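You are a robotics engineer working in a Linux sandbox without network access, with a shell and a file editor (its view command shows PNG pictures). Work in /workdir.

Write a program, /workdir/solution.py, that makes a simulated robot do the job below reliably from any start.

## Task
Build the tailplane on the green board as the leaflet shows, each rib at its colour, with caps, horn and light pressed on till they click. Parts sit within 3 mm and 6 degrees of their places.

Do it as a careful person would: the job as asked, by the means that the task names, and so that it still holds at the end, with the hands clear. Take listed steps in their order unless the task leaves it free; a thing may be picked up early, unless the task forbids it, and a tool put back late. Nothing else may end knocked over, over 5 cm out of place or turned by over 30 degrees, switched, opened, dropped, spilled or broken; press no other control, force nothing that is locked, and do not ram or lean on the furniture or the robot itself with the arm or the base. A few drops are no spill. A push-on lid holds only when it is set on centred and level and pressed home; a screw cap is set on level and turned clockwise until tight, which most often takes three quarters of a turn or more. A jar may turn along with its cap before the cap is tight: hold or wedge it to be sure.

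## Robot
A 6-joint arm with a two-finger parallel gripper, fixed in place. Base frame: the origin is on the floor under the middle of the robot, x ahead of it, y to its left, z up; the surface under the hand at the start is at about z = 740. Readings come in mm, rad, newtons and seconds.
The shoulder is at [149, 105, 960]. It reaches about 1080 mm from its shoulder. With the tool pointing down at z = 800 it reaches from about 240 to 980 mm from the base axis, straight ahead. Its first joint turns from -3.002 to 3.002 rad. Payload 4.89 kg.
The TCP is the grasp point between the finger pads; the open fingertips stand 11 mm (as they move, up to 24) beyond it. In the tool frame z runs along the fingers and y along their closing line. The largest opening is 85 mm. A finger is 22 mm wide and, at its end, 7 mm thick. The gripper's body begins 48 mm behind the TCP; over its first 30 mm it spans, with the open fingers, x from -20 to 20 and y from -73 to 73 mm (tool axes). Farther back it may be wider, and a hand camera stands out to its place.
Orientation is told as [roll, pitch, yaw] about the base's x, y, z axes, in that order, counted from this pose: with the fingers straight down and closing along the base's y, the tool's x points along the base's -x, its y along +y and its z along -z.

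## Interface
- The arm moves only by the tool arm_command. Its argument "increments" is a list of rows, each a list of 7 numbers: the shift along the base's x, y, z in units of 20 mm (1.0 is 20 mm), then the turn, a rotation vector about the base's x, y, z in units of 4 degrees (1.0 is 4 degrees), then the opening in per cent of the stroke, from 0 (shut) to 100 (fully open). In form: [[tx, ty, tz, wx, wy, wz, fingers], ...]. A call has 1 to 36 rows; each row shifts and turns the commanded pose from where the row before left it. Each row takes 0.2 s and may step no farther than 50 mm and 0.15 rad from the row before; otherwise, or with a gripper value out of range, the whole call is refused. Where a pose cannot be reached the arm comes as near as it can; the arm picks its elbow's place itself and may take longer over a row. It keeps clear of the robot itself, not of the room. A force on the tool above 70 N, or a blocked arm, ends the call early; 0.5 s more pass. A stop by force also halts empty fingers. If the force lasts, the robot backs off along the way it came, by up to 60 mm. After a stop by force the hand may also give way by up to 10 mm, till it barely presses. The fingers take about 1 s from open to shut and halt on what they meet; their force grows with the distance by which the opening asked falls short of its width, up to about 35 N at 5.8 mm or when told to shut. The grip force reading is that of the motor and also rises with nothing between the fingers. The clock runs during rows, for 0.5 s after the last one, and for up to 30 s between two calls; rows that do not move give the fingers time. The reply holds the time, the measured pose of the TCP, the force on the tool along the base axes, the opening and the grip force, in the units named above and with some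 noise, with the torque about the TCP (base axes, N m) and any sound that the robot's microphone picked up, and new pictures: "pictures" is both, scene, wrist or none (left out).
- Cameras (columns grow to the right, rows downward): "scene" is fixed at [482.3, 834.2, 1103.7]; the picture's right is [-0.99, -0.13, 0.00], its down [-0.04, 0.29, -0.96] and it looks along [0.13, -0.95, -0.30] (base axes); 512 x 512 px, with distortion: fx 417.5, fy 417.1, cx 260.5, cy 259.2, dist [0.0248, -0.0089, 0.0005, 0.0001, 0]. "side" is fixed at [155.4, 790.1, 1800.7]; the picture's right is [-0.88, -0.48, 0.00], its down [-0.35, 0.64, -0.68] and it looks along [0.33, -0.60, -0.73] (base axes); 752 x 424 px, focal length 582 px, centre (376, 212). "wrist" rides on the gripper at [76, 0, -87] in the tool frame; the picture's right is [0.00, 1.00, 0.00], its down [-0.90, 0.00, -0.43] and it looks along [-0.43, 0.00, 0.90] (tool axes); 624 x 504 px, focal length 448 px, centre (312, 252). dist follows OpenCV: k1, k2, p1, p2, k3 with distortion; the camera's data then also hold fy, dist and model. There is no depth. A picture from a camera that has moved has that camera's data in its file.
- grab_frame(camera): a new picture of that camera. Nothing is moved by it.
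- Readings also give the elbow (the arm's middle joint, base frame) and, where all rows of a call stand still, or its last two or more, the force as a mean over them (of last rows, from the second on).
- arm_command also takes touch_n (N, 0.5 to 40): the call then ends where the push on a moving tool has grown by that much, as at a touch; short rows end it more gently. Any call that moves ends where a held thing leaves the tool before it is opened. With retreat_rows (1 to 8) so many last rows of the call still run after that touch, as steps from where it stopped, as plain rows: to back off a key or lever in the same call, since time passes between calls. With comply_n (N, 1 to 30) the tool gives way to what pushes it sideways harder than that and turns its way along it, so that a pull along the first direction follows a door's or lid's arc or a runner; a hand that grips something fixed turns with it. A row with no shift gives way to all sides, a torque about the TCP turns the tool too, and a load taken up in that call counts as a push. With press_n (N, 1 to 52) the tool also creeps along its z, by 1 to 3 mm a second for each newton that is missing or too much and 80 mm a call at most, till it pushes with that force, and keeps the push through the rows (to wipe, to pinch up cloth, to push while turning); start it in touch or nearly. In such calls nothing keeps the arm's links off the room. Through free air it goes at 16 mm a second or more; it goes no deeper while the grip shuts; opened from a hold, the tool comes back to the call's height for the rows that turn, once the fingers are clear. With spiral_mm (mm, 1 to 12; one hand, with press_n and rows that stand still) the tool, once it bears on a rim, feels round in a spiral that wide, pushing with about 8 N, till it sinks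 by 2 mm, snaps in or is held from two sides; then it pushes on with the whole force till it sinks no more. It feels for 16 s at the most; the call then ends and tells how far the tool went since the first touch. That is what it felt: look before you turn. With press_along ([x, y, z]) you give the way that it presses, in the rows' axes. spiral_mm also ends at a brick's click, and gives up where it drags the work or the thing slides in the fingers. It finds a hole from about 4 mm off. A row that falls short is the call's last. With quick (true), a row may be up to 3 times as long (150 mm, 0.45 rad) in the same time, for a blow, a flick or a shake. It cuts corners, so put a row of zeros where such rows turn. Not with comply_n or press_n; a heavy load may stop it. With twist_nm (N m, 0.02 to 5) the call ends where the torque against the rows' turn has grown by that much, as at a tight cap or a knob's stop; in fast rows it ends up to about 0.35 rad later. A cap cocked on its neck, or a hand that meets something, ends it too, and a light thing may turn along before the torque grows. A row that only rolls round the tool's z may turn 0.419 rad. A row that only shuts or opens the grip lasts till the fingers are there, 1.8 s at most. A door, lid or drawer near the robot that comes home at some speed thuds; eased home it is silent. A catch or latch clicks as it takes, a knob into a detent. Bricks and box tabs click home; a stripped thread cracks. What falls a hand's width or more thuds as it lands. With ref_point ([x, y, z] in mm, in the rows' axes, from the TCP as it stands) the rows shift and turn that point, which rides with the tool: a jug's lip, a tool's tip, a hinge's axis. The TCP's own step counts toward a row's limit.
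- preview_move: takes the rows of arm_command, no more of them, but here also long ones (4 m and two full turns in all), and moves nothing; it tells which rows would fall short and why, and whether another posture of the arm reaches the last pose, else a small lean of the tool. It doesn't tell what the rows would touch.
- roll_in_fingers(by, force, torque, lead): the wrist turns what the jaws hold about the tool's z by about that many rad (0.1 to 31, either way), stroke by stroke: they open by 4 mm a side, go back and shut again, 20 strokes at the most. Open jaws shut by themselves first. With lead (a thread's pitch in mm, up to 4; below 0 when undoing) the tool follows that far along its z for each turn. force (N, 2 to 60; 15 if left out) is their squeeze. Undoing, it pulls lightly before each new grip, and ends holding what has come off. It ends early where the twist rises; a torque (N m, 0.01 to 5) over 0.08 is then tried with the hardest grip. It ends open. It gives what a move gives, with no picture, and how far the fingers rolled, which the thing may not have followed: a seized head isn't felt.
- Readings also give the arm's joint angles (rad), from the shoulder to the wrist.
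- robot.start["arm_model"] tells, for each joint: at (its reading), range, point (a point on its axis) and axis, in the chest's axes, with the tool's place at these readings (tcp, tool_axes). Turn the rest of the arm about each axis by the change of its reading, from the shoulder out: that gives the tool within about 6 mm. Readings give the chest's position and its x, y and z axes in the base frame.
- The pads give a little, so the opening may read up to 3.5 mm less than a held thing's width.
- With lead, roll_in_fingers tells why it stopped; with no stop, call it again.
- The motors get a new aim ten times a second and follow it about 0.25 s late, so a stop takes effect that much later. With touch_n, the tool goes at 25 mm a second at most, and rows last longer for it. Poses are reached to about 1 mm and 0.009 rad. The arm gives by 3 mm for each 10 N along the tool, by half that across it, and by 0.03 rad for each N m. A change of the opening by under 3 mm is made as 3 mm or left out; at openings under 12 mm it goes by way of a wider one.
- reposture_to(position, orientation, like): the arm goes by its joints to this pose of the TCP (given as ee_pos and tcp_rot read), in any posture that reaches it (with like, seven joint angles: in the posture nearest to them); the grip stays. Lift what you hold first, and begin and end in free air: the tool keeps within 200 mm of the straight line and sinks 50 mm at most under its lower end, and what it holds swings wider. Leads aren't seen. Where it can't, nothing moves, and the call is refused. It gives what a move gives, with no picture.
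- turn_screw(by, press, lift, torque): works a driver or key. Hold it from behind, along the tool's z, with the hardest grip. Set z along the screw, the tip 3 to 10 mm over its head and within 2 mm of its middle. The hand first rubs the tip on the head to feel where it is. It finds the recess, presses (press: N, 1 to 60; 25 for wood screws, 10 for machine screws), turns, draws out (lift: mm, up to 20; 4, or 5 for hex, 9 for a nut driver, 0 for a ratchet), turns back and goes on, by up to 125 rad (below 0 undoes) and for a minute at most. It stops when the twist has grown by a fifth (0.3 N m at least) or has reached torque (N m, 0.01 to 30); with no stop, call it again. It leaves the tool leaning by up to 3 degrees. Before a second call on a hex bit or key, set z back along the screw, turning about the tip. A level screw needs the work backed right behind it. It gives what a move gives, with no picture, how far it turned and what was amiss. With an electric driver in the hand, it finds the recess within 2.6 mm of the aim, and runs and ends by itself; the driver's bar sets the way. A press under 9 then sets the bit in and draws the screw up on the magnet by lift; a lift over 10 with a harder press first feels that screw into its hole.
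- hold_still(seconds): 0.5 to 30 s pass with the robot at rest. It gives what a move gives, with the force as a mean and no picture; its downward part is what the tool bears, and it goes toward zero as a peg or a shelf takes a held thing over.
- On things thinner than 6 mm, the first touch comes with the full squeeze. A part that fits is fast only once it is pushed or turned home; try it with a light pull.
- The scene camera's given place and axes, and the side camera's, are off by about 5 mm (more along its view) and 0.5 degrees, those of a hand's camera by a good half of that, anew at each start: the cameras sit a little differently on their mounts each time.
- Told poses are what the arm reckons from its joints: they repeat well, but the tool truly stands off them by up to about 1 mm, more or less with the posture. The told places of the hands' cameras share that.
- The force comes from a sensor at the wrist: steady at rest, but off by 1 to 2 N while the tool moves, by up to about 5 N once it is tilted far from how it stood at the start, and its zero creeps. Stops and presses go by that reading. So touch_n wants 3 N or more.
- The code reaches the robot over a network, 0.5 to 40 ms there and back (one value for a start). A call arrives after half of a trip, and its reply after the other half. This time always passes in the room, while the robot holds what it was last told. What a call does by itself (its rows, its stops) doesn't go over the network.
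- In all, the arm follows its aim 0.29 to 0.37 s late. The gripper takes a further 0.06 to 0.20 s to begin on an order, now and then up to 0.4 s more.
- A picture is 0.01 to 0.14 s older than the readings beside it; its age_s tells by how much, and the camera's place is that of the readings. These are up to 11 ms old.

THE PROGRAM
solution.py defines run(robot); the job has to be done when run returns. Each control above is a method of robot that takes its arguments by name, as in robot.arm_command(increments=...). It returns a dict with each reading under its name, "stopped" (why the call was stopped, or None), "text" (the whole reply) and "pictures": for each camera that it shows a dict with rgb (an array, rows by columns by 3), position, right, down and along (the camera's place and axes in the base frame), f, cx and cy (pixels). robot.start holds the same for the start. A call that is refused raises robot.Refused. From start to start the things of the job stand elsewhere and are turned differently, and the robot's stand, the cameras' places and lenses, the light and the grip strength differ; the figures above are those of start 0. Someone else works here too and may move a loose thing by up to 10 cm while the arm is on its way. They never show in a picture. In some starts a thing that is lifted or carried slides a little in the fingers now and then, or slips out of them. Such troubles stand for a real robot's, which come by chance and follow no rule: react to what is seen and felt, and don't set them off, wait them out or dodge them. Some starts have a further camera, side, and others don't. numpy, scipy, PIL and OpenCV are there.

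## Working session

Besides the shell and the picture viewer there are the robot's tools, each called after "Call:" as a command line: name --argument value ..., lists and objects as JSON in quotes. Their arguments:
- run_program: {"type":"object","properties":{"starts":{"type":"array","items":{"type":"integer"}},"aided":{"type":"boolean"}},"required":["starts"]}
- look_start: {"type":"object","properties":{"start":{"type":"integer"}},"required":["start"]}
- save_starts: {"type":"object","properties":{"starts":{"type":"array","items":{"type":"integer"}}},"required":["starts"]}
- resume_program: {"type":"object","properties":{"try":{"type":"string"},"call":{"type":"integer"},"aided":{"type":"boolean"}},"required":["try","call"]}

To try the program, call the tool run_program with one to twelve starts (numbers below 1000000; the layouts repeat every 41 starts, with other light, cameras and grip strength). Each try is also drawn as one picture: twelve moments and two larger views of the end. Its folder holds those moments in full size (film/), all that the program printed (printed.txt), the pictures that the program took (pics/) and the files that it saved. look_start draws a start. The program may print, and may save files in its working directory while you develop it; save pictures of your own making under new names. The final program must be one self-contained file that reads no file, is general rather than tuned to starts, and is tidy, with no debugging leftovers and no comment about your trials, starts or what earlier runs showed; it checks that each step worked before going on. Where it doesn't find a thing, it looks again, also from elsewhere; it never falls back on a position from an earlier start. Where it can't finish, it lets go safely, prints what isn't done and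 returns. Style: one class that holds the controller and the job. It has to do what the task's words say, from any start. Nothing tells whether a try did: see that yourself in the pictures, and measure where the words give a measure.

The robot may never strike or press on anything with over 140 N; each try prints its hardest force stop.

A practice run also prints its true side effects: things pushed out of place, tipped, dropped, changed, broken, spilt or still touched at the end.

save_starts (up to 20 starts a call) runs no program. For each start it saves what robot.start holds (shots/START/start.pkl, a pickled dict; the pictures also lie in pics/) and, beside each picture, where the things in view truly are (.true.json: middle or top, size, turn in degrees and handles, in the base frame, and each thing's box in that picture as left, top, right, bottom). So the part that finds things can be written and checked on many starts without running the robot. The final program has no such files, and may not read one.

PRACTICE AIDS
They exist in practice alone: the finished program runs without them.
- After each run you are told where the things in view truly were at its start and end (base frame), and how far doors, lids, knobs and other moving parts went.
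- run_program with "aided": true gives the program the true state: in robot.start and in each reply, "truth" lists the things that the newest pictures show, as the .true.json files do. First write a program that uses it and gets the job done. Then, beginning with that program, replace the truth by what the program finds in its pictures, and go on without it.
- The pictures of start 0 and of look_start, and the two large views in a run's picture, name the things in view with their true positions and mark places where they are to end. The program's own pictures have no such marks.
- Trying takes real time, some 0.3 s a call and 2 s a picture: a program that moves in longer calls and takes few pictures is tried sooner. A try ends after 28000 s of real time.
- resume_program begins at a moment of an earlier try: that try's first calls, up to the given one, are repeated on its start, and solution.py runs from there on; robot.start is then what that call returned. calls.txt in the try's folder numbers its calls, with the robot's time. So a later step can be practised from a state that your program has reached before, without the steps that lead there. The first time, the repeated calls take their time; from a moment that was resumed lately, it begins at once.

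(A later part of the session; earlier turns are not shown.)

```bash
cd /workdir && cat src/f_find.py src/g_plan.py
```

```text
# ---------------------------------------------------------------- finding things

def grey_gains(colours):
    """Gains that make the nearly grey ones among some colours grey."""
    colours = np.vstack([colours[np.linalg.norm(tones(colours)[:, 1:], axis=1) < 0.25], [[128] * 3]]) + 1.0
    return 1 / np.median(colours / colours.mean(1, keepdims=True), axis=0)


def bench_colours(view):
    x, y, _ = np.moveaxis(view.ground(BENCH_Z), -1, 0)
    return view.rgb[(np.abs(x) < 450) & (y > -245) & (y < 170) & ((np.abs(x) > 220) | (y < -125)) & ~view.hand]


def spot_board(views, shoulder):
    """The likeliest pose of the board within the arm's reach, and how much of it looks green."""
    cell = 6.0
    xs, ys = (at + np.arange(-1200, 1201, cell) for at in shoulder[:2])
    total, weights = np.zeros((len(ys), len(xs))), 1e-9
    for view in views:
        green = ramp(-view.tones[..., 1], 0.08, 0.16) * ramp(view.tones[..., 2], -0.3, -0.15)
        flat, weight = view.flatten(np.float32(green), xs, ys, 0.0)
        total, weights = total + flat * (weight > 0), weights + (weight > 0)
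    evidence = np.float32(total / weights - 0.3 * (weights > 0.5))
    within = np.abs(np.hypot(xs - shoulder[0], ys[:, None] - shoulder[1]) - 700) < 300
    best = (-np.inf, None)
    for yaw in range(0, 180, 3):
        stamp = np.zeros((91, 91), np.uint8)
        corners = np.array(oblong((-205, 205), (-117, 117))) @ turn(Z, yaw)[:2, :2].T / cell + 45
        cv2.fillPoly(stamp, [np.round(corners * 16).astype(np.int32)], 1, shift=4)
        ring = cv2.dilate(stamp, np.ones((7, 7))) - stamp
        score = within * cv2.filter2D(evidence, -1, np.float32(stamp - 1.0 * ring) / stamp.sum(),
                                      borderType=cv2.BORDER_CONSTANT)
        row, col = np.unravel_index(score.argmax(), score.shape)
        if score[row, col] > best[0]:
            best = score[row, col], pose((xs[col], ys[row], 0), yaw)
    score, found = best
    if apply(inv(found), shoulder)[1] > 0:
        found = found @ pose(yaw=180)
    return found, score / 0.7


def stamp(shape, place, size, cell):
    """The materials of a shape as seen from straight above, round the origin."""
    image = np.full((size, size), BENCH, np.uint8)
    faces = [(apply(place, corners), material) for corners, normal, material in shape.faces
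             if normal @ place[2, :3] > 0.05]
    for corners, material in sorted(faces, key=lambda face: face[0][:, 2].max()):
        outline = np.round((corners[:, :2] / cell + size // 2) * 16).astype(np.int32)
        cv2.fillPoly(image, [outline], material, shift=4)
    return image


def guesses(shape, rest, period, scenes, window, count):
    """The poses within a window of the bench in which a resting shape best covers its colours."""
    cell = 2.0
    xs, ys = (np.arange(*limits, cell) for limits in window)
    rest = shifted(rest, -apply(rest, shape.middle) * (1, 1, 0))
    skin = apply(rest, shape.skin)
    radius = np.hypot(*skin[:, :2].T).max()
    size = 2 * int(radius / cell) + 11
    shares = np.bincount(stamp(shape, rest, size, cell).ravel(), minlength=len(MATERIALS))
    shares[BENCH] = 0
    evidence = {}
    for material in np.flatnonzero(shares > 0.1 * shares.sum()):
        flats = [view.flatten(view.likeness(MATERIALS[material]) * (canvas.material <= BOARD), xs, ys,
                              min(np.percentile(skin[:, 2], 70), skin[:, 2].min() + 30))
                 for view, canvas in scenes]
        evidence[material] = sum(f * w for f, w in flats) / (sum(w for _, w in flats) + 1e-3)
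    best, best_yaw = np.zeros((2, len(ys), len(xs)), np.float32)
    for yaw in np.arange(0, period, 3 if radius > 100 else 6 if radius > 30 else 15):
        image = stamp(shape, pose(yaw=yaw) @ rest, size, cell)
        body = np.uint8(image != BENCH)
        ring = cv2.dilate(body, np.ones((9, 9))) - cv2.dilate(body, np.ones((3, 3)))
        score = sum(cv2.filter2D(seen, -1, np.float32((image == m) / body.sum() - 0.7 * ring / ring.sum()),
                                 borderType=cv2.BORDER_CONSTANT) for m, seen in evidence.items())
        best_yaw[score > best] = yaw
        best = np.maximum(best, score)
    found, floor = [], max(0.1, 0.5 * best.max())
    while len(found) < count and best.max() > floor:
        row, col = np.unravel_index(best.argmax(), best.shape)
        found.append(pose((xs[col], ys[row], 0), best_yaw[row, col]) @ rest)
        cv2.circle(best, (int(col), int(row)), int(np.clip(0.2 * radius, 12, 40) / cell), 0, -1)
    return found


@dataclass
class Sighting:
    """A pose of a shape with the shares of its edges and colours that the pictures bear out."""
    pose: np.ndarray
    support: float = 0.0
    colour: float = 0.0

    @property
    def merit(self):
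        return self.support * np.sqrt(self.colour)


def colour_share(outlines):
    """How well the worst matched of a shape's main materials shows where it should."""
    seen = {}
    for outline in outlines:
        canvas, view = outline.canvas, outline.view
        own = (canvas.owner == SELF) & ~view.hand
        for material in set(np.unique(canvas.material[own])) - {BOARD, STEEL, HOLE}:
            inner = cv2.erode(np.uint8(own & (canvas.material == material)), np.ones((2, 2))) > 0
            seen.setdefault(material, []).append(view.likeness(MATERIALS[material])[inner])
    seen = [np.concatenate(values) for values in seen.values()]
    return min([min(1.0, values.mean() / 0.6) for values in seen if len(values) > 20], default=0.0)


def sight(shape, guess, scenes, ranges, sigma=(5, 5, 0.3, 0.1, 0.1, 5), most=4):
    """Refines a guess in the views that show it best.

    ranges and sigma go with shifts along, across and up, and turns about these three.
    """
    marks = apply(guess, shape.points[::max(1, len(shape.points) // 60)])
    worth = np.array([sample(np.float32(~view.hand), view.project(marks)[None])[0]
                      / np.linalg.norm(view.camera[:3, 3] - marks, axis=1) for view, _ in scenes])
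    chosen = []
    while len(chosen) < most and worth.max(initial=0) > 1e-4:
        chosen.append(worth.sum(1).argmax())
        worth[:, worth[chosen[-1]] > 0] *= 0.3
        worth[chosen[-1]] = 0
    scenes = [scenes[i] for i in chosen]
    if not scenes:
        return Sighting(guess)
    long_side = guess[:3, 0] if abs(guess[2, 0]) < 0.7 else guess[:3, 2]
    pivot = pose(apply(guess, shape.middle), heading(long_side))
    local = inv(pivot) @ guess
    match = align(shape, scenes, lambda x, view: inv(view.camera) @ pivot @ twist(x) @ local, sigma,
                  {key: size for key, size in enumerate(ranges) if size})
    return Sighting(pivot @ twist(match.x) @ local, match.support, colour_share(match.outlines))


def level(shift, spin):
    """The ranges for a sighting that keeps its height and its tilt."""
    return shift, shift, 0, 0, 0, spin


def search(part, rests, scenes, window=(BENCH_X, BENCH_Y)):
    """The best sighting of a part that lies in one of some resting poses."""
    length, sightings = part.shape.length, []
    for rest in rests:
        period = 360 / len(part.turns) if rest[2, 2] > 0.9 else 360
        for guess in guesses(part.shape, rest, period, scenes, window, 3):
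            pivot = pose(apply(guess, part.shape.middle))
            flips = (0, 180) if period == 360 else (0,)
            sightings += [sight(part.shape, pivot @ pose(yaw=flip) @ inv(pivot) @ guess, scenes,
                                level(5 + 0.03 * length, 0 if period < 90 else 3 + 300 / length)) for flip in flips]
    return max(sightings, key=lambda s: s.merit, default=Sighting(None))


RELIEF_CELL = 0.5


def height_map(points, low, high):
    """The height of the bench, or of the points on it, in a grid between two corners."""
    size = np.ceil((high - low)[:2] / RELIEF_CELL).astype(int)
    cells = np.round((points - low)[:, :2] / RELIEF_CELL).astype(int)
    inside = np.all((cells >= 0) & (cells < size), axis=1)
    heights = np.full(size, BENCH_Z, np.float32)
    np.maximum.at(heights, tuple(cells[inside].T), points[inside, 2].astype(np.float32))
    return cv2.morphologyEx(heights, cv2.MORPH_CLOSE, np.ones((9, 9)))


def novelty(shape, scenes, low, size, cell):
    """A grid that is high where the views agree on a shape's colours that nothing known explains."""
    materials = {face[2] for face in shape.faces} - {STEEL, HOLE}
    points = np.float32(low + cell * np.indices(size).reshape(3, size[0], -1).transpose(1, 2, 0))
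    total, views = np.zeros((2, *points.shape[:2]), np.float32)
    for view, canvas in scenes:
        likes = [(view.likeness(MATERIALS[m]), np.uint8(canvas.material == m)) for m in materials]
        like = np.max([cv2.dilate(like, np.ones((3, 3))) for like, _ in likes], 0)
        new = np.max([cv2.dilate(like * (1 - cv2.dilate(known, np.ones((7, 7)))), np.ones((5, 5)))
                      for like, known in likes], 0)
        camera = np.float32(inv(view.camera))
        local = points @ camera[:3, :3].T + camera[:3, 3]
        pixels = view.pixels(local)
        nearness = sample(np.where(view.hand, np.float32(1), canvas.nearness), pixels, 1)
        seen = (nearness * (local[..., 2] - 3) < 1) & (local[..., 2] > 20)
        total += seen * sample(np.float32(0.8 * new + 1.4 * np.minimum(1.5 * like, 1) - 1.2), pixels)
        views += seen
    return (total / (views + 1)).reshape(size)


def hunt(shape, scenes, points, window):
    """The best sighting of a shape that has fallen on to some points, in whatever pose.

    Poses are let down till they touch, and those that best fill the novelty grid are varied further.
    """
    rng, cell = np.random.default_rng(0), 2.0 if shape.length < 100 else 3.0
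    low, high = np.array([*window, (BENCH_Z, 100)], float).T
    size = np.ceil((high - low) / cell).astype(int)
    fine = novelty(shape, scenes, low, size, cell)
    coarse = gaussian_filter(np.maximum(fine, 0), 5 / cell)
    seeds = low + cell * np.argwhere((coarse > 0.4 * coarse.max()) & (fine > 0.2))
    if not len(seeds):
        return Sighting(None)
    floor = cv2.erode(height_map(points, low, high), np.ones((5, 5)))
    marks = np.float32(rng.permutation(shape.points - shape.middle)[:int(80 + 0.6 * shape.length)])
    levers = np.sqrt(np.square(marks).mean(0).sum() - np.square(marks).mean(0))

    def let_down(rots, spots, grid):
        x, y, z = np.moveaxis(np.float32(rots.as_matrix()) @ marks.T, 1, 0)
        x, y = x + np.float32(spots[:, :1] - low[0]), y + np.float32(spots[:, 1:2] - low[1])
        under = floor.take(np.ravel_multi_index([np.int32(a / RELIEF_CELL) for a in (x, y)], floor.shape, "clip"))
        heights = (under - z).max(1)
        cells = [np.int32(a / cell + 0.5) for a in (x, y, z + heights[:, None] - BENCH_Z)]
        return np.c_[spots[:, :2], heights], grid.take(np.ravel_multi_index(cells, size, "clip")).mean(1) - 0.003 * heights

    count = 30000
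    rolls = np.where(rng.random(count) < 0.5, rng.uniform(0, 360, count), 90 * rng.integers(4, size=count))
    pitches = rng.normal(0, 2500 / shape.length, count) * rng.random(count)
    rots = Rotation.from_euler("xyz", np.c_[rolls, pitches, rng.uniform(0, 360, count)], degrees=True)
    spots = rng.choice(seeds, count) + rots.apply(X) * rng.normal(0, 0.15 * shape.length, (count, 1))
    for sharpness in np.linspace(0, 1, 16):
        spots, scores = let_down(rots, spots, np.float32(sharpness * fine + 2 * (1 - sharpness) * coarse))
        order = np.argsort(-scores)
        kinds = np.c_[spots[:, :2] / (10 + 0.1 * shape.length), 1.5 * rots.as_matrix().reshape(-1, 9)]
        best = order[np.sort(np.unique(np.round(kinds[order]), axis=0, return_index=True)[1])[:200]]
        found = [pose(spots[i], rot=rots[i].as_matrix()) @ pose(-shape.middle) for i in best]
        parents = np.repeat(best, 40)
        steps = np.exp(rng.uniform(-1, 2.5, (len(parents), 1))) * (np.arange(len(parents)) % 40 > 0)[:, None]
        flips = np.pi * np.eye(3)[rng.integers(3, size=len(parents))] * (rng.random(steps.shape) < 0.1) * (steps > 0)
        swings = 0.5 * steps / levers * rng.normal(size=flips.shape)
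        rots = rots[parents] * Rotation.from_rotvec(flips) * Rotation.from_rotvec(swings)
        spots = spots[parents] + 0.7 * steps * rng.normal(size=flips.shape)
    distinct = []
    for guess in found:
        if len(distinct) < 8 and all(np.percentile(tree.query(apply(guess, marks + shape.middle))[0], 92) > 2.2
                                     for _, tree in distinct):
            distinct.append((guess, KDTree(apply(guess, shape.skin))))
    swing = np.minimum(np.degrees(2.5 / levers), 15)
    return max((sight(shape, guess, scenes, (3, 3, 3, swing[0], *[min(swing[1:])] * 2), (3, 3, 2, 8, 4, 6))
                for guess, _ in distinct), key=lambda s: s.merit)


def spot_leaflet(shape, scenes):
    """The leaflet behind the board, found by the white margin along its lower edge."""
    margin = Shape().box((-210, 210), (-4, 4), (0, 1), "white").done()
    found = guesses(margin, pose(Z * BENCH_Z), 180, scenes, (BENCH_X, (125, BENCH_Y[1])), 2)
    found = [g @ pose(yaw=0 if g[0, 0] > 0 else 180) @ pose(-7 * Y) for g in found]
    return max((sight(shape, g, scenes, level(14, 3), most=5) for g in found),
               key=lambda s: s.support, default=Sighting(None))


# ---------------------------------------------------------------- planning a grasp

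GAPS = np.array([0.0, 1.0, 1.5, 2.0, 3.0, 4.0])
GAP_COSTS = np.array([100.0, 5.0, 3.5, 2.2, 0.7, 0.0])
PICK_MARGINS = {7.0: 0.0, 4.5: 0.4, 2.7: 0.8, 1.8: 3.0}
SKEW_MARGINS = {16.0: 0.0, 11.0: 2.0}
RELEASE_MARGINS = {4.2: 0.0, 1.6: 0.6}
REGRIP_COST = 9.0


class Relief:
    """The heights of the things round a spot, grown by each of GAPS."""

    def __init__(self, points, low, high):
        heights = height_map(points, low, high)
        self.low, self.size, self.top = np.float32(low), heights.shape, heights.max() + GAPS[-1]
        discs = [cv2.getStructuringElement(cv2.MORPH_ELLIPSE, (2 * int(gap / RELIEF_CELL) + 1,) * 2) for gap in GAPS]
        self.grown = [cv2.dilate(heights, disc).ravel() + np.float32(0.5 + 0.55 * gap) for disc, gap in zip(discs, GAPS)]

    def spare(self, tools, opening):
        """For each tool pose and each gap, how far the hand could sink and still keep that gap."""
        tools, points = np.float32(tools), hand_points(opening)
        z = tools[:, 2, :3] @ points.T + tools[:, 2, 3:]
        near = z.min(0, initial=np.inf) < max(self.top, z.min(initial=np.inf) + 1)
        z, points = z[:, near], points[near]
        row, col = (np.clip(((tools[:, i, :3] @ points.T + (tools[:, i, 3:] - self.low[i])) / RELIEF_CELL + 0.5)
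                            .astype(np.int32), 0, self.size[i] - 1) for i in (0, 1))
        cells = row * self.size[1] + col
        return np.stack([(z - grown[cells]).min(1, initial=np.inf) for grown in self.grown], 1)


def posture_costs(tools, width, shoulder, drop=0.0):
    """The costs of a stack of tool poses as far as they don't depend on the things round about."""
    costs = np.full(tools.shape[:-2], np.inf)
    upright = (tools[..., 2, 2] < -0.3) & (np.abs(tools[..., 2, 1]) < 0.6)
    tools = tools[upright]
    lowest = (tools[:, 2, :3] @ hand_corners(width).T).min(1) + tools[:, 2, 3] + drop
    lifted = tools.copy()
    lifted[:, 2, 3] += 70
    posture = Posture(tools, shoulder)
    possible = posture.reachable & Posture(lifted, shoulder).reachable & (lowest > BENCH_Z + 1.2)
    leaning = np.degrees(np.arccos(np.minimum(-tools[:, 2, 2], 1)))
    costs[upright] = np.where(possible, 0.08 * leaning + 0.001 * leaning ** 2 + 0.004 * np.abs(posture.roll)
                              + 4 * ramp(np.abs(posture.roll), 158, LAST_JOINT_LIMIT), np.inf)
    return costs


class Site:
    """A part's pose among the things round it, as a place for the hand to come down to.

    margins gives the cost of each gap between the open fingers and the part; drop is the greatest
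    height from which the part may be let go.
    """

    def __init__(self, shape, place, points, shoulder, margins, drop=0.0):
        self.shoulder, self.margins, self.drops = shoulder, margins, np.arange(0, drop + 0.1, 1.0)
        own = apply(place, shape.skin)
        window = own.min(0) - 200, own.max(0) + 200
        self.tall = points[points[:, 2] > 70]
        self.others = Relief(points, *window)
        self.everything = self.others if margins is RELEASE_MARGINS else Relief(np.vstack([points, own]), *window)

    def stances(self, tools, width):
        """For each tool pose, the least cost for want of room, and the opening and drop that give it."""
        table = np.full((len(tools), len(self.margins), len(self.drops)), np.inf)
        shut = self.others.spare(tools, width)
        some = shut[:, 0] + self.drops[-1] > 0
        openings = np.minimum(width + 2 * np.array(list(self.margins)), FULL_OPENING)
        for i, (opening, cost) in enumerate(zip(openings, self.margins.values())):
            deep = tools[some] @ pose(Z * max(0, fingertip(width) - fingertip(opening)))
            spare = np.minimum(shut[some], self.everything.spare(deep, opening))
            table[some, i] = (np.where(spare[..., None] + self.drops > 0, GAP_COSTS[:, None], np.inf).min(1)
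                              + cost + 0.5 * self.drops)
        table = table.reshape(len(tools), table[:1].size)
        margin, drop = np.divmod(table.argmin(1), len(self.drops))
        return table.min(1), openings[margin], self.drops[drop]

    def choose(self, tools, rough, width, limits):
        """For each row of tool poses, the cost, column and opening of the best one below the row's limit."""
        worth = rough < limits[:, None]
        costs, openings = np.full((2, *rough.shape), np.inf)
        if worth.any():
            costs[worth], openings[worth], _ = self.stances(tools[worth], width)
        best = np.arange(len(rough)), (costs + rough).argmin(1)
        return (costs + rough)[best], best[1], openings[best]

    def admits(self, tool):
        posture = Posture(tool, self.shoulder)
        return posture.reachable and arm_gap(posture, self.tall) >= 0


@dataclass
class Plan:
    """A carry: hold is the tool's pose in the part's frame, grasp the same before the fingers shut."""
    cost: float = np.inf
    grip: Grip = None
    hold: np.ndarray = None
    grasp: np.ndarray = None
    opening: float = FULL_OPENING
    goal: np.ndarray = None
    seating: bool = False


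def plan_carry(part, start, goal, points, shoulder, seating, skewed=False):
    """The cheapest way to take a part from one pose to another in a single grasp.

    A skewed grasp lets the fingers turn the part as they shut, which reaches farther.
    """
    drop = part.drop * seating
    source = Site(part.shape, start, points, shoulder, SKEW_MARGINS if skewed else PICK_MARGINS)
    target = Site(part.shape, goal, points, shoulder, RELEASE_MARGINS, drop)
    turns = np.array([pose(yaw=yaw) for yaw in part.turns])
    angles = list(itertools.product((-20, -10, 0, 10, 20), (-20, 0, 20))) if skewed else [(0, 0)]
    best = Plan(60.0)
    for grip in part.grips:
        holds, costs = grip.holds(part.shape)
        pads = pose(Z * (fingertip(grip.width) - 5))
        skews = np.array([pads @ twist((0, 0, 0, tip, 0, spin)) @ inv(pads) for tip, spin in angles])
        places = goal @ turns @ holds[:, None]
        place_costs = posture_costs(places, grip.width, shoulder, drop)
        useful = costs + place_costs.min(1) < best.cost
        holds, costs, places, place_costs = (a[useful] for a in (holds, costs, places, place_costs))
        grasps = (turns[:, None] @ holds[:, None, None] @ skews).reshape(len(holds), len(turns) * len(skews), 4, 4)
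        pick_costs = (posture_costs(start @ grasps, grip.width, shoulder)
                      + np.tile(0.2 * np.linalg.norm(angles, axis=1), len(turns)))
        bounds = costs + pick_costs.min(1) + place_costs.min(1)
        order = np.argsort(bounds)
        for batch in np.array_split(order, len(order) * len(turns) // 240 + 1):
            if not len(batch) or bounds[batch[0]] > best.cost - 0.2:
                break
            left = best.cost - costs[batch]
            place, placed, _ = target.choose(places[batch], place_costs[batch], grip.width,
                                             left - pick_costs[batch].min(1))
            pick, picked, opening = source.choose(start @ grasps[batch], pick_costs[batch], grip.width, left - place)
            totals = costs[batch] + place + pick
            for k in np.argsort(totals):
                if totals[k] >= best.cost:
                    break
                i, spin = batch[k], turns[picked[k] // len(skews)]
                if source.admits(start @ grasps[i, picked[k]]) and target.admits(places[i, placed[k]]):
                    best = Plan(totals[k], grip, spin @ holds[i], grasps[i, picked[k]], opening[k],
                                goal @ turns[placed[k]] @ inv(spin), seating)
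    return best if best.grip else Plan()


def plan_chain(part, stages, points, shoulder, skewed=False):
    """The first carry of the cheapest chain that takes a part to its seat by way of some stages.

    Carries are worked out in full only once their rough cost puts them on the best chain.
    """
    places = [part.pose, *stages, part.target]
    last = len(places) - 1
    drawn_in = shifted(part.pose, -150 * skewed * unit((part.pose[:3, 3] - shoulder) * (1, 1, 0)))
    turns = np.array([pose(yaw=yaw) for yaw in part.turns])
    costs = np.full((last + 1, last + 1), np.inf)
    for grip in part.grips:
        holds, own = grip.holds(part.shape)
        rough = np.array([posture_costs(place @ turns @ holds[:, None], grip.width, shoulder,
                                        part.drop * (i == last)).min(1) for i, place in enumerate([drawn_in, *places[1:]])])
        costs = np.minimum(costs, [(own + row + rough).min(1) for row in rough])
    spots = np.array([apply(place, part.shape.middle) for place in places])
    shaky = [0, *(100 / tipping_angle(part.shape, stage) for stage in stages), 0]
    tolls = REGRIP_COST + 0.01 * np.linalg.norm(spots - spots[:, None], axis=-1) + shaky
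    costs, plans = costs + tolls + 4, {}
    while True:
        before = dijkstra(costs, indices=0, return_predecessors=True)[1]
        if before[last] < 0:
            return Plan()
        chain = [last]
        while chain[0] > 0:
            chain.insert(0, before[chain[0]])
        unknown = [pair for pair in zip(chain, chain[1:]) if pair not in plans]
        if not unknown:
            return plans[0, chain[1]]
        i, j = unknown[0]
        plans[i, j] = plan_carry(part, places[i], places[j], points, shoulder, j == last, skewed and i == 0)
        costs[i, j] = plans[i, j].cost + tolls[i, j]
```

```bash
cd /workdir && cat src/h_builder.py
```

```text
# ---------------------------------------------------------------- the job

SURFACE_Z = 740.0
CRUISE_Z = 80.0


class Trouble(Exception):
    """A step did not work out."""


class NoWay(Trouble):
    """The arm has no free way to a pose."""


class TailplaneBuilder:
    """Drives the arm and keeps track of the bench.  All poses in here are in the jig frame."""

    def __init__(self, robot):
        self.robot = robot
        self.jig = pose((0, 0, SURFACE_Z - BENCH_Z))
        self.clicked = False
        self.read(robot.start)
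        self.aim, self.opening = self.tool, FULL_OPENING
        self.mount = inv(self.jig @ self.tool) @ View(robot.start["pictures"]["wrist"]).told
        self.mount_error, self.gains = np.eye(4), np.ones(3)
        self.board = Thing("board", board_shape(), np.eye(4))
        self.holders = Thing("holders", holders_shape(), np.eye(4))
        self.room = Thing("room", room_shape())
        self.leaflet = Thing("leaflet", leaflet_shape())
        self.parts = make_parts()
        self.held = self.in_hand = None

    # ------------------------------------------------------------ moving

    def read(self, reply):
        self.reply = reply
        measured = pose(reply["ee_pos"], rot=Rotation.from_euler("xyz", reply["tcp_rot"]).as_matrix() @ DOWN)
        self.tool = inv(self.jig) @ measured
        self.force = self.jig[:3, :3].T @ reply["force"]
        self.clicked |= bool(re.search(r"heard:.*(snap|click)", reply["text"]))

    @property
    def shoulder(self):
        arm = self.robot.start
        return apply(inv(self.jig), np.add(arm["chest position"], arm["arm_model"]["point"][0]))

    def follow(self, path, step=40.0, **guards):
        """Moves the aim through some poses; returns why the arm stopped on the way, or None."""
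        poses = [self.aim]
        for goal in path:
            start = poses[-1]
            change = difference(start, goal)
            count = int(max(np.linalg.norm(change[:3]) / step, np.linalg.norm(change[3:]) / 7.5)) + 1
            poses += [moved(start, change * (i + 1) / count) for i in range(count)]
        for first in range(0, len(poses) - 1, 36):
            chunk = poses[first:first + 37]
            changes = [difference(self.jig @ a, self.jig @ b) for a, b in zip(chunk, chunk[1:])]
            rows = [[*c[:3] / 20, *c[3:] / 4, self.opening / FULL_OPENING * 100] for c in changes]
            self.read(self.robot.arm_command(increments=np.array(rows).tolist(), **guards))
            stopped = self.reply["stopped"]
            self.aim = chunk[-1]
            if stopped:
                self.aim = nearest_on(chunk, self.tool) if "row's line" in stopped else self.tool
            if self.held is not None and (self.reply["width"] < 1.5 or "left the tool" in (stopped or "")):
                part, self.held = self.held, None
                row = np.argmin([np.linalg.norm((t - self.tool)[:3, 3]) for t in chunk])
                part.lose(chunk[max(row - 2, 0)] @ self.in_hand)
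                raise Trouble(f"the {part.name} slipped out of the fingers")
            if stopped:
                return stopped
        return None

    def settle(self, goal, reach=0.0):
        """Goes to a pose in free air and trims the aim till points that far off are near their places."""
        for _ in range(3):
            if self.follow([goal, goal]):
                raise Trouble("the hand met something")
            error = difference(goal, self.tool)
            if np.abs(error[:3]).max() < 0.65 and np.abs(error[3:]).max() < max(0.3, np.degrees(0.6 / (reach + 35))):
                return
            self.aim = moved(self.aim, error * np.where(np.abs(error) > [1.2] * 3 + [0.6] * 3, 1, 0.6))
        self.aim = goal

    def obstacles(self, *without):
        things = [self.board, self.holders, self.room, self.leaflet, *self.parts]
        return np.vstack([apply(t.pose, t.shape.skin) for t in things
                          if t.pose is not None and t is not self.held and t not in without])

    def is_free(self, tool, points):
        """Whether arm, hand and what it holds keep well away from some points in this pose."""
        posture = Posture(tool, self.shoulder)
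        if not posture.reachable or arm_gap(posture, points) < 0 or hand_gap(tool, self.opening, points) < 8:
            return False
        if self.held is None:
            return True
        local, shape = apply(inv(tool @ self.in_hand), points), self.held.shape
        return not np.any(np.all((local > shape.low - 10) & (local < shape.high + 10), axis=1))

    def raised(self, tool, height=CRUISE_Z):
        """The pose lifted till neither the hand nor what it holds reaches below a height."""
        corners = hand_corners(min(self.opening, 11))
        if self.held is not None:
            corners = np.vstack([corners, apply(self.in_hand, self.held.shape.corners)])
        return shifted(tool, Z * max(0, height - apply(tool, corners)[:, 2].min()))

    def route(self, goal):
        """A way up, across and down that keeps clear of the tall things."""
        points = self.obstacles()
        points = points[points[:, 2] > CRUISE_Z - 12]

        def drawn_in(tool, by):
            return shifted(tool, -by * unit((tool[:3, 3] - self.shoulder) * (1, 1, 0)))

        for higher, nearer in ((0, 0), (0, 60), (60, 0), (60, 60), (0, 140), (140, 60), (140, 140), (260, 140)):
            ends = [self.raised(t) for t in (self.aim, goal)]
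            ways = [self.raised(drawn_in(t, nearer), CRUISE_Z + higher) for t in ends]
            stops = [ends[0], *ways, ends[1]] if higher or nearer else ends
            path = [t for a, b in zip(stops, stops[1:]) for t in sweep(a, b, self.shoulder)]
            if all(self.is_free(t, points) for t in path[:-1] if np.linalg.norm(
                    [(t - end)[:3, 3] for end in ends], axis=1).min() > 25):
                return ends[:1] + path + [goal]
        raise NoWay("there is no free way")

    def travel(self, goal):
        stopped = self.follow(self.route(goal) + [goal])
        if stopped:
            raise Trouble(f"the arm was stopped on its way ({stopped})")
        self.aim = self.tool

    def rise(self):
        self.follow([self.raised(self.aim)] * 2, step=25)

    def set_opening(self, opening):
        self.opening = opening
        self.follow([self.aim])

    # ------------------------------------------------------------ seeing

    def take_view(self):
        view = View(self.robot.grab_frame(camera="wrist")["pictures"]["wrist"])
        view.camera = inv(self.jig) @ view.told @ self.mount_error
        view.balance(self.gains)
        fingers = finger_shape(round(2 * self.reply["width"]) / 2)
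        hand = Canvas(view).draw(fingers, inv(self.mount @ self.mount_error), HAND).owner == HAND
        view.hand = cv2.dilate(np.uint8(hand), np.ones((5, 5))) > 0
        return view

    def look_at(self, target, distance, swing=0.0, tilt=0.0):
        """A list with a view of a point from about that distance, or none if there is no room.

        The tool is swung about the vertical and tilted outward by about the given angles.
        """
        points = self.obstacles()
        outward = heading(np.asarray(target) - self.shoulder)
        self.opening = FULL_OPENING
        for farther, tilted, swung in itertools.product((0, 70, 150), (0, 12, -12, 24), (0, 30, -30, 60)):
            rot = turn(Z, outward + swing + swung) @ turn(Y, -tilt - tilted) @ DOWN
            tool = pose(target - rot @ apply(self.mount, Z * (distance + farther)), rot=rot)
            if self.is_free(tool, points) and self.raised(tool)[2, 3] < tool[2, 3] + 1:
                with contextlib.suppress(Trouble):
                    self.travel(tool)
                    return [self.take_view()]
        return []

    def look_round(self, target, distance):
        """Views of a spot from three sides and from above."""
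        return [view for swing, tilt in ((-120, 5), (0, 10), (0, -22), (120, 5))
                for view in self.look_at(target, distance, swing, tilt)]

    def survey(self):
        """Views of the whole bench."""
        spots = [(x, -130) for x in (-370, -120, 130, 370)] + [(540, -20)]
        spots += [(x, 130) for x in (390, 130, -130, -370)]
        return [view for x, y in spots for view in self.look_at(np.array([x, y, BENCH_Z]), 400, tilt=-12)]

    def scenes(self, views, *without):
        """The views, each with a depth picture of all that is known to stand on the bench."""
        things = [t for t in (self.board, self.holders, self.leaflet, *self.parts)
                  if t.pose is not None and t is not self.held and t not in without]
        scenes = [(view, Canvas(view)) for view in views]
        for (view, canvas), (owner, thing) in itertools.product(scenes, enumerate(things)):
            canvas.draw(thing.shape, inv(view.camera) @ thing.pose, owner)
        return scenes

    def move_jig(self, by, views=()):
        """Moves the jig frame, while the arm and the given views stay where they are."""
        self.jig = self.jig @ by
        self.tool, self.aim = inv(by) @ self.tool, inv(by) @ self.aim
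        for view in views:
            view.camera = inv(self.jig) @ view.told @ self.mount_error

    def find_board(self):
        """Puts the jig frame roughly on the green board."""
        views = [View(picture) for picture in self.robot.start["pictures"].values()]
        for view in views:
            view.balance(grey_gains(view.rgb.reshape(-1, 3)))
        self.move_jig(np.eye(4), views)
        outward = heading(self.tool[:3, 3] - self.shoulder)
        guess, _ = spot_board(views, self.shoulder)
        targets = [guess[:3, 3]] + [self.shoulder * (1, 1, 0) + 720 * turn(Z, outward + side)[:, 0]
                                    for side in (0, -35, 35, -70, 70)]
        for target in targets:
            self.follow([self.raised(self.aim, 310)])
            views = self.look_at(target, 490)
            found, share = spot_board(views, self.shoulder)
            if share > 0.2 and np.linalg.norm(found[:3, 3] - target) > 60:
                views += self.look_at(found[:3, 3], 490)
                found, share = spot_board(views, self.shoulder)
            if share > 0.5:
                self.move_jig(found, views)
                self.gains = grey_gains(np.vstack([bench_colours(view) for view in views]))
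                match = align(self.board.shape, [(v, Canvas(v)) for v in views],
                              lambda x, view: inv(view.camera) @ twist(x), (10, 10, 2, 0.1, 0.1, 3),
                              {0: 15, 1: 15, 5: 4})
                self.move_jig(twist(match.x * (1, 1, 1, 0, 0, 1)), views)
                self.room.pose = np.eye(4)
                return views
        raise Trouble("the green board is nowhere to be seen")

    def calibrate(self, views):
        """Fits the jig frame and the wrist camera's mounting to views of the board."""
        sigma = (3, 3, 2, 0.01, 0.01, 1, 3, 3, 3, 0.4, 0.4, 0.4)
        for view in views:
            view.balance(self.gains)
        scenes = []
        for view in views:
            seen = align(self.board.shape, [(view, Canvas(view))], lambda x, v: inv(v.camera) @ twist(x),
                         (4, 4, 2, 0.3, 0.3, 1), {0: 9, 1: 9, 5: 1.5})
            scenes.append((view, inv(view.camera) @ twist(seen.x)))
        marks = self.board.shape.points[::40]

        def place(x, view):
            return inv(view.camera @ twist(x[6:])) @ twist(x[:6])

        def misses(x):
            errors = [(v.pixels(apply(place(x, v), marks)) - v.pixels(apply(seen, marks))).ravel()
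                      for v, seen in scenes]
            return np.r_[np.concatenate(errors) / 5, x / sigma]

        start = least_squares(misses, np.zeros(12), loss="soft_l1", f_scale=0.5).x
        match = align(self.board.shape, [(v, Canvas(v)) for v in views], place, sigma, start=start, rounds=5)
        self.mount_error = self.mount_error @ twist(match.x[6:])
        self.move_jig(twist(match.x[:6] * (1, 1, 1, 0, 0, 1)), views)
        return match

    def locate(self, part, views, window=(BENCH_X, BENCH_Y), anyhow=False):
        """Looks for a part in its holders, upright on the bench, lying, and if need be in any pose."""
        scenes = self.scenes(views, part)
        taken = [p.pose[:3, 3] for p in self.parts if p is not part and p.pose is not None]
        homes = [h for h in part.homes if all(np.linalg.norm(h[:3, 3] - t) > 8 for t in taken)]
        best = max((sight(part.shape, home, scenes, level(3, 1.5)) for home in homes),
                   key=lambda s: s.merit, default=Sighting(None))
        for rests in (part.rests[:1], part.rests[1:]):
            if best.merit < 0.5:
                found = search(part, rests, scenes, window)
                best = found if found.merit > 1.15 * best.merit else best
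        part.pose = best.pose if best.merit > 0.33 else None
        return best

    def find_again(self, part):
        """Looks for a part round where it was last, then all over the bench."""
        views = []
        if part.last_at is not None:
            x, y = part.last_at[:2]
            views = self.look_round(np.array([x, y, 0]), 310 + 0.3 * part.shape.length)
            reach = 130 + 0.5 * part.shape.length
            self.locate(part, views, ((x - reach, x + reach), (y - reach, y + reach)), True)
        if part.pose is None:
            self.locate(part, views + self.survey(), anyhow=True)
        if part.pose is None:
            raise Trouble(f"the {part.name} is nowhere to be seen")

    def confirm(self, part, view):
        """Refits a loose part in a close view, and gives it up for lost if it is not there."""
        seen = sight(part.shape, part.pose, self.scenes([view], part), level(4, 0 if len(part.turns) > 2 else 3))
        if seen.merit < 0.27:
            part.lose(part.pose)
            raise Trouble(f"the {part.name} is not where it was")
        part.pose = seen.pose

    def gauge(self, view):
        """Fits the pose of the held part between the fingers, where it may have sunk or swung."""
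        shape, scenes = self.held.shape, self.scenes([view])
        pads = pose(Z * (fingertip(self.reply["width"]) - 7))
        camera, local = inv(view.camera) @ self.tool @ pads, inv(pads) @ self.in_hand
        down = -self.tool[2, :3] * (1, 0, 1)
        trials = [(0.04, 0, (0.8, 0.4, 0.5, 0.5, 0.3, 0.7), {0: 1.5})]
        trials += [(0.0, sunk, (0.8 + 3 * abs(down[0]), 0.4, 3, 0.7, 3, 0.7), {0: 1.5, 2: 2.5, 4: 4}) for sunk in (1.5, 5)]
        trials += [(-0.2, 4, (6, 0.5, 6, 1, 10, 1), {0: 12, 2: 10, 4: 20})]
        best = None
        for favour, sunk, sigma, ranges in trials:
            match = align(shape, scenes, lambda x, _: camera @ twist(x) @ local, sigma, ranges,
                          np.r_[sunk * down, 0, 0, 0], rounds=4)
            score = match.support + favour - 0.1 * max(0, -1.5 - match.x[:3] @ down)
            if best is None or score > best[0]:
                best = score, match
        self.in_hand = pads @ twist(best[1].x) @ local
        return best[1]

    def offset_seen(self, thing, view):
        """How far a thing seems to lie off its pose in a view with the held part."""
        scenes = self.scenes([view], thing)
        scenes[0][1].draw(self.held.shape, inv(view.camera) @ self.tool @ self.in_hand, HAND)
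        seen = sight(thing.shape, thing.pose, scenes, (), sigma=(1, 1, 0.2, 0.05, 0.05, 0.3))
        return seen.pose @ inv(thing.pose) if seen.support > 0.4 else np.eye(4)

    def misfit(self, part, views):
        """Measures a part that should be in its seat; returns how far it is off, a degree counting 0.5 mm."""
        scenes = self.scenes(views, part)
        seat = min((part.target @ pose(yaw=yaw) for yaw in part.turns), key=lambda s: part.shape.distance(s, part.pose))
        seen = sight(part.shape, seat, scenes, level(1.5, 1), (1, 1, 0.4, 1.5, 0.3, 1.5))
        others = [sight(part.shape, shifted(seat, Z * up), scenes, (3, 0, 4, 0, 800 / (part.shape.length + 40)), (3, 3, 4, 3, 3, 3))
                  for up in (3, 9)]
        other = max(others, key=lambda s: s.merit)
        seen = other if other.merit > seen.merit + 0.06 else seen
        if seen.merit < 0.25:
            return np.inf
        ends = [part.shape.middle + side * X * np.ptp(part.shape.corners[:, 0]) / 2 for side in (-1, 1)]
        off = max(*np.linalg.norm(apply(seen.pose, ends) - apply(seat, ends), axis=1),
                  0.5 * np.linalg.norm(difference(seat, seen.pose)[3:]))
        part.pose = seat if off < 1.5 else seen.pose
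        return off

    def check(self, parts, step):
        """Looks whether some parts are in their seats, closely where in doubt, and presses home what stands proud."""
        views = [view for x, swing in ((-70, 75), (0, 0), (70, -75))
                 for view in self.look_at(np.array([x, -10, 20]), 290, swing, 5)]
        for part in parts:
            limit = 3.0 if part.step == step else 6.0
            if not part.placed or part.carrier or self.misfit(part, views) < limit - 0.5:
                continue
            for pressed in (False, True):
                off = self.misfit(part, self.look_round(apply(part.seat, part.shape.middle), 170 + 0.3 * part.shape.length))
                if pressed or not limit < off < 12:
                    break
                self.tamp(part, [10])
            part.placed = off < limit
            if off == np.inf:
                part.lose(part.seat)

    # ------------------------------------------------------------ planning

    def stages(self, part):
        """Poses on the bare bench, within easy reach, where a part may be put down to grip it anew."""
        cell, low = 4.0, np.array([BENCH_X[0], BENCH_Y[0]])
        bare = np.ones((int(np.ptp(BENCH_X) / cell), int(np.ptp(BENCH_Y) / cell)), np.uint8)
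        last = np.array(bare.shape) - 1
        bare[tuple(np.clip((self.obstacles(part)[:, :2] - low) // cell, 0, last).astype(int).T)] = 0
        room = np.pad(cv2.distanceTransform(bare, cv2.DIST_L2, 5)[5:-5, 5:-5], 5) * cell
        spots = np.argwhere(bare[::3, ::3]) * 3
        off_reach = np.abs(np.hypot(*(low + spots * cell - self.shoulder[:2]).T) - 600)
        spots, off_reach = spots[off_reach < 200], off_reach[off_reach < 200]
        stages = []
        for rest, yaw in itertools.product(part.rests, (0, 90, 180, 270)):
            rest = pose(yaw=yaw) @ rest
            rest = shifted(rest, -apply(rest, part.shape.middle) * (1, 1, 0))
            outline = np.unique(apply(rest, part.shape.points)[:, :2] // (2 * cell), axis=0).astype(int) * 2 + 1
            least = room[tuple(np.clip(spots[:, None] + outline, 0, last).T)].min(0)
            worth = (least > 12) * np.minimum(least, 120) * (1 - off_reach / 400)
            for _ in range(3):
                if worth.any():
                    spot = spots[worth.argmax()]
                    stages.append(shifted(rest, np.r_[low + spot * cell, 0]))
                    worth[np.linalg.norm(spots - spot, axis=1) * cell < 200] = 0
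        return stages

    def next_carry(self, part):
        """The plan that takes a part to its seat, or to where it can be gripped better."""
        points = self.obstacles(part)
        plan = plan_carry(part, part.pose, part.target, points, self.shoulder, True)
        if plan.cost < 20:
            return plan
        for skewed in (False, True):
            plan = plan_chain(part, self.stages(part), points, self.shoulder, skewed)
            if plan.grip:
                return plan
        raise Trouble(f"there is no way to grip the {part.name}")

    # ------------------------------------------------------------ handling

    def take(self, part):
        """Looks closely at a part, grips it and lifts it; returns the plan that it follows."""
        for _ in range(3):
            plan, before = self.next_carry(part), part.pose
            grasp = part.pose @ plan.grasp
            self.opening = plan.opening
            above = self.raised(shifted(grasp, 50 * Z))
            behind = self.raised(grasp @ pose(-Z * min((above - grasp)[2, 3] / -grasp[2, 2], 150)))
            self.travel(behind if self.is_free(behind, self.obstacles()) else above)
            self.confirm(part, self.take_view())
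            if part.shape.distance(before, part.pose) < 3:
                break
        grasp = part.pose @ plan.grasp
        self.follow([shifted(grasp, Z * (self.aim - grasp)[2, 3]), shifted(grasp, 40 * Z)])
        self.settle(shifted(grasp, 40 * Z))
        if self.follow([grasp, grasp], step=5, touch_n=7):
            part.lose(part.pose)
            raise Trouble(f"the fingers met something beside the {part.name}")
        error = untwist(inv(self.tool) @ grasp)
        self.set_opening(0.0)
        if not max(plan.grip.width - 4.5, 1.5) < self.reply["width"] < plan.grip.width + 2.5:
            self.set_opening(plan.opening)
            part.lose(part.pose)
            raise Trouble(f"the fingers missed the {part.name}")
        self.held, self.in_hand = part, twist(error * (1, 0, 1, 0, 1, 0)) @ inv(plan.hold)
        self.follow([shifted(self.aim, 14 * Z)], step=7)
        return plan

    def lower(self, goal, drop):
        """Lowers the held part till it is drop above its goal; returns by how much it falls short.

        Where a chamfer pushes the part aside, the hand gives way.
        """
        tool = goal @ inv(self.in_hand)
        above = shifted(tool, Z * (self.held.entry + 5))
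        self.follow([shifted(above, Z * (self.aim - above)[2, 3]), above])
        self.settle(above, np.linalg.norm(apply(self.in_hand, self.held.shape.corners), axis=1).max())
        idle, depth, pushed = self.force, tool[2, 3] + drop, False
        for attempt in range(14):
            push = self.force - idle
            if attempt == 0 or (pushed and np.linalg.norm(push) < 2.5):
                self.follow([shifted(self.aim, Z * (depth - (0 if drop else 1.5) - self.aim[2, 3]))] * 2,
                            step=3.5, touch_n=9)
                pushed = False
            else:
                aside = np.clip(push[:2] / 5, -1.2, 1.2) * (np.abs(push[:2]) > 1.5)
                if push[2] > 14 and not aside.any():
                    break
                self.follow([shifted(self.aim, np.r_[aside, -2.0 * (push[2] < 14)])] * 2)
                pushed = True
            if self.tool[2, 3] - depth < 1.3:
                break
        return self.tool[2, 3] - depth

    def push(self, forces):
        """Pushes straight down with growing forces till something clicks."""
        for force in forces:
            if not self.clicked:
                self.follow([self.aim] * 7, press_n=force, press_along=[0, 0, -1])
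                self.aim = shifted(self.tool, -Z * force / 2.6)
        self.follow([shifted(self.tool, Z)])
        self.aim = self.tool

    def let_go(self, opening, place):
        self.held.pose, self.held = place, None
        self.set_opening(opening)
        self.rise()

    def put(self, plan):
        """Carries the held part to the goal of its plan, sets it in and lets go."""
        part = self.held
        self.clicked = False
        site = Site(part.shape, plan.goal, self.obstacles(), self.shoulder, RELEASE_MARGINS,
                    part.drop + 2 * bool(part.drop) if plan.seating else 2)
        for attempt in range(3):
            hover = shifted(plan.goal, Y * 14 * (part.shape.length > 250))
            self.travel(self.raised(hover @ inv(self.in_hand)))
            view = self.take_view()
            self.gauge(view)
            off_centre = apply(self.in_hand, plan.hold[:3, 3])[1]
            tool = plan.goal @ inv(self.in_hand) @ pose(Y * off_centre)
            (cost,), (opening,), (drop,) = site.stances(tool[None], plan.grip.width)
            if cost == np.inf or not site.admits(tool):
                raise Trouble(f"the {part.name} sits badly in the fingers")
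            goal = self.offset_seen(part.carrier or self.board, view) @ plan.goal if plan.seating else plan.goal
            short = self.lower(goal, drop)
            if short < (3.5 if part.carrier else 1.8) + 2 * attempt or not plan.seating:
                break
        else:
            raise Trouble(f"the {part.name} does not go in")
        pressed = plan.seating and part.carrier is not None
        if pressed and not drop:
            self.push([22])
        self.let_go(opening + self.reply["width"] - plan.grip.width, plan.goal)
        if pressed and not self.clicked:
            self.tamp(part, (25, 38, 51))
        part.placed = self.clicked if pressed else plan.seating

    def tamp(self, part, forces):
        """Presses a part down with the shut fingers."""
        crown = apply(part.pose, part.crown)
        tools = np.array([pose(crown + Z * fingertip(0), rot=turn(Z, yaw) @ DOWN) for yaw in range(0, 360, 30)])
        site = Site(part.shape, part.pose, self.obstacles(part), self.shoulder, RELEASE_MARGINS)
        room = np.minimum(site.others.spare(tools, 0.0)[:, 3], 6)
        tool = tools[np.argmin(posture_costs(tools, 0.0, self.shoulder) - room)]
        self.opening = 0.0
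        self.travel(shifted(tool, 25 * Z))
        self.settle(shifted(tool, 14 * Z))
        self.follow([shifted(tool, -4 * Z)] * 2, step=3, touch_n=5)
        self.push(forces)
        self.rise()

    def set_aside(self):
        """Puts the held part down on the bare bench, or else where the hand is."""
        part, width = self.held, self.reply["width"]
        self.rise()
        stages = [stage @ pose(yaw=yaw) for stage in self.stages(part) for yaw in part.turns]
        tools = np.reshape(stages, (-1, 4, 4)) @ inv(self.in_hand)
        costs = posture_costs(tools, width, self.shoulder, 30) + 0.01 * np.linalg.norm((tools - self.tool)[:, :3, 3], axis=1)
        for tool in tools[np.argsort(costs)[:np.isfinite(costs).sum()]]:
            with contextlib.suppress(NoWay):
                self.travel(self.raised(tool, 20))
                break
        self.follow([shifted(self.aim, -Z * (self.aim[2, 3] - BENCH_Z))], step=4, touch_n=5)
        self.let_go(min(width + 12, FULL_OPENING), self.tool @ self.in_hand)
        part.lose(part.pose)

    # ------------------------------------------------------------ the job

    def prepare(self):
        """Finds the board, the leaflet's stand and the parts."""
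        views = self.find_board()
        for x, distance, swing, tilt in ((0, 330, 0, -25), (-60, 260, 75, 0), (60, 260, -75, 0), (0, 250, 0, 15)):
            views += self.look_at(x * X, distance, swing, tilt)
        self.calibrate(views)
        views += self.survey()
        self.leaflet.pose = spot_leaflet(self.leaflet.shape, self.scenes(views)).pose
        for part in sorted(self.parts, key=lambda part: part.name == "root block"):
            self.locate(part, views)

    def mount_part(self, part):
        """Brings a part to its seat, in as many carries as it takes."""
        for _ in range(5):
            try:
                if part.pose is None:
                    self.find_again(part)
                self.put(self.take(part))
            except Trouble as trouble:
                print(f"Trouble: {trouble}.")
                if self.held is not None:
                    self.set_aside()
                self.rise()
            if part.placed:
                return

    def build(self):
        self.prepare()
        for step in sorted({part.step for part in self.parts}):
            due = [part for part in self.parts if part.step <= step]
            for _ in range(3):
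                for part in due:
                    if not part.placed:
                        self.mount_part(part)
                self.check(due, step)
                if all(part.placed for part in due):
                    break
            else:
                raise Trouble(f"step {step} of the leaflet could not be finished")

    def run(self):
        try:
            self.build()
        except Trouble as trouble:
            print(f"Stopped: {trouble}.")
        self.follow([self.raised(self.aim, 200)])
        missing = [part.name for part in self.parts if not part.placed]
        print(f"Not in place: {', '.join(missing)}." if missing else "The tailplane is built.")


def run(robot):
    TailplaneBuilder(robot).run()
```

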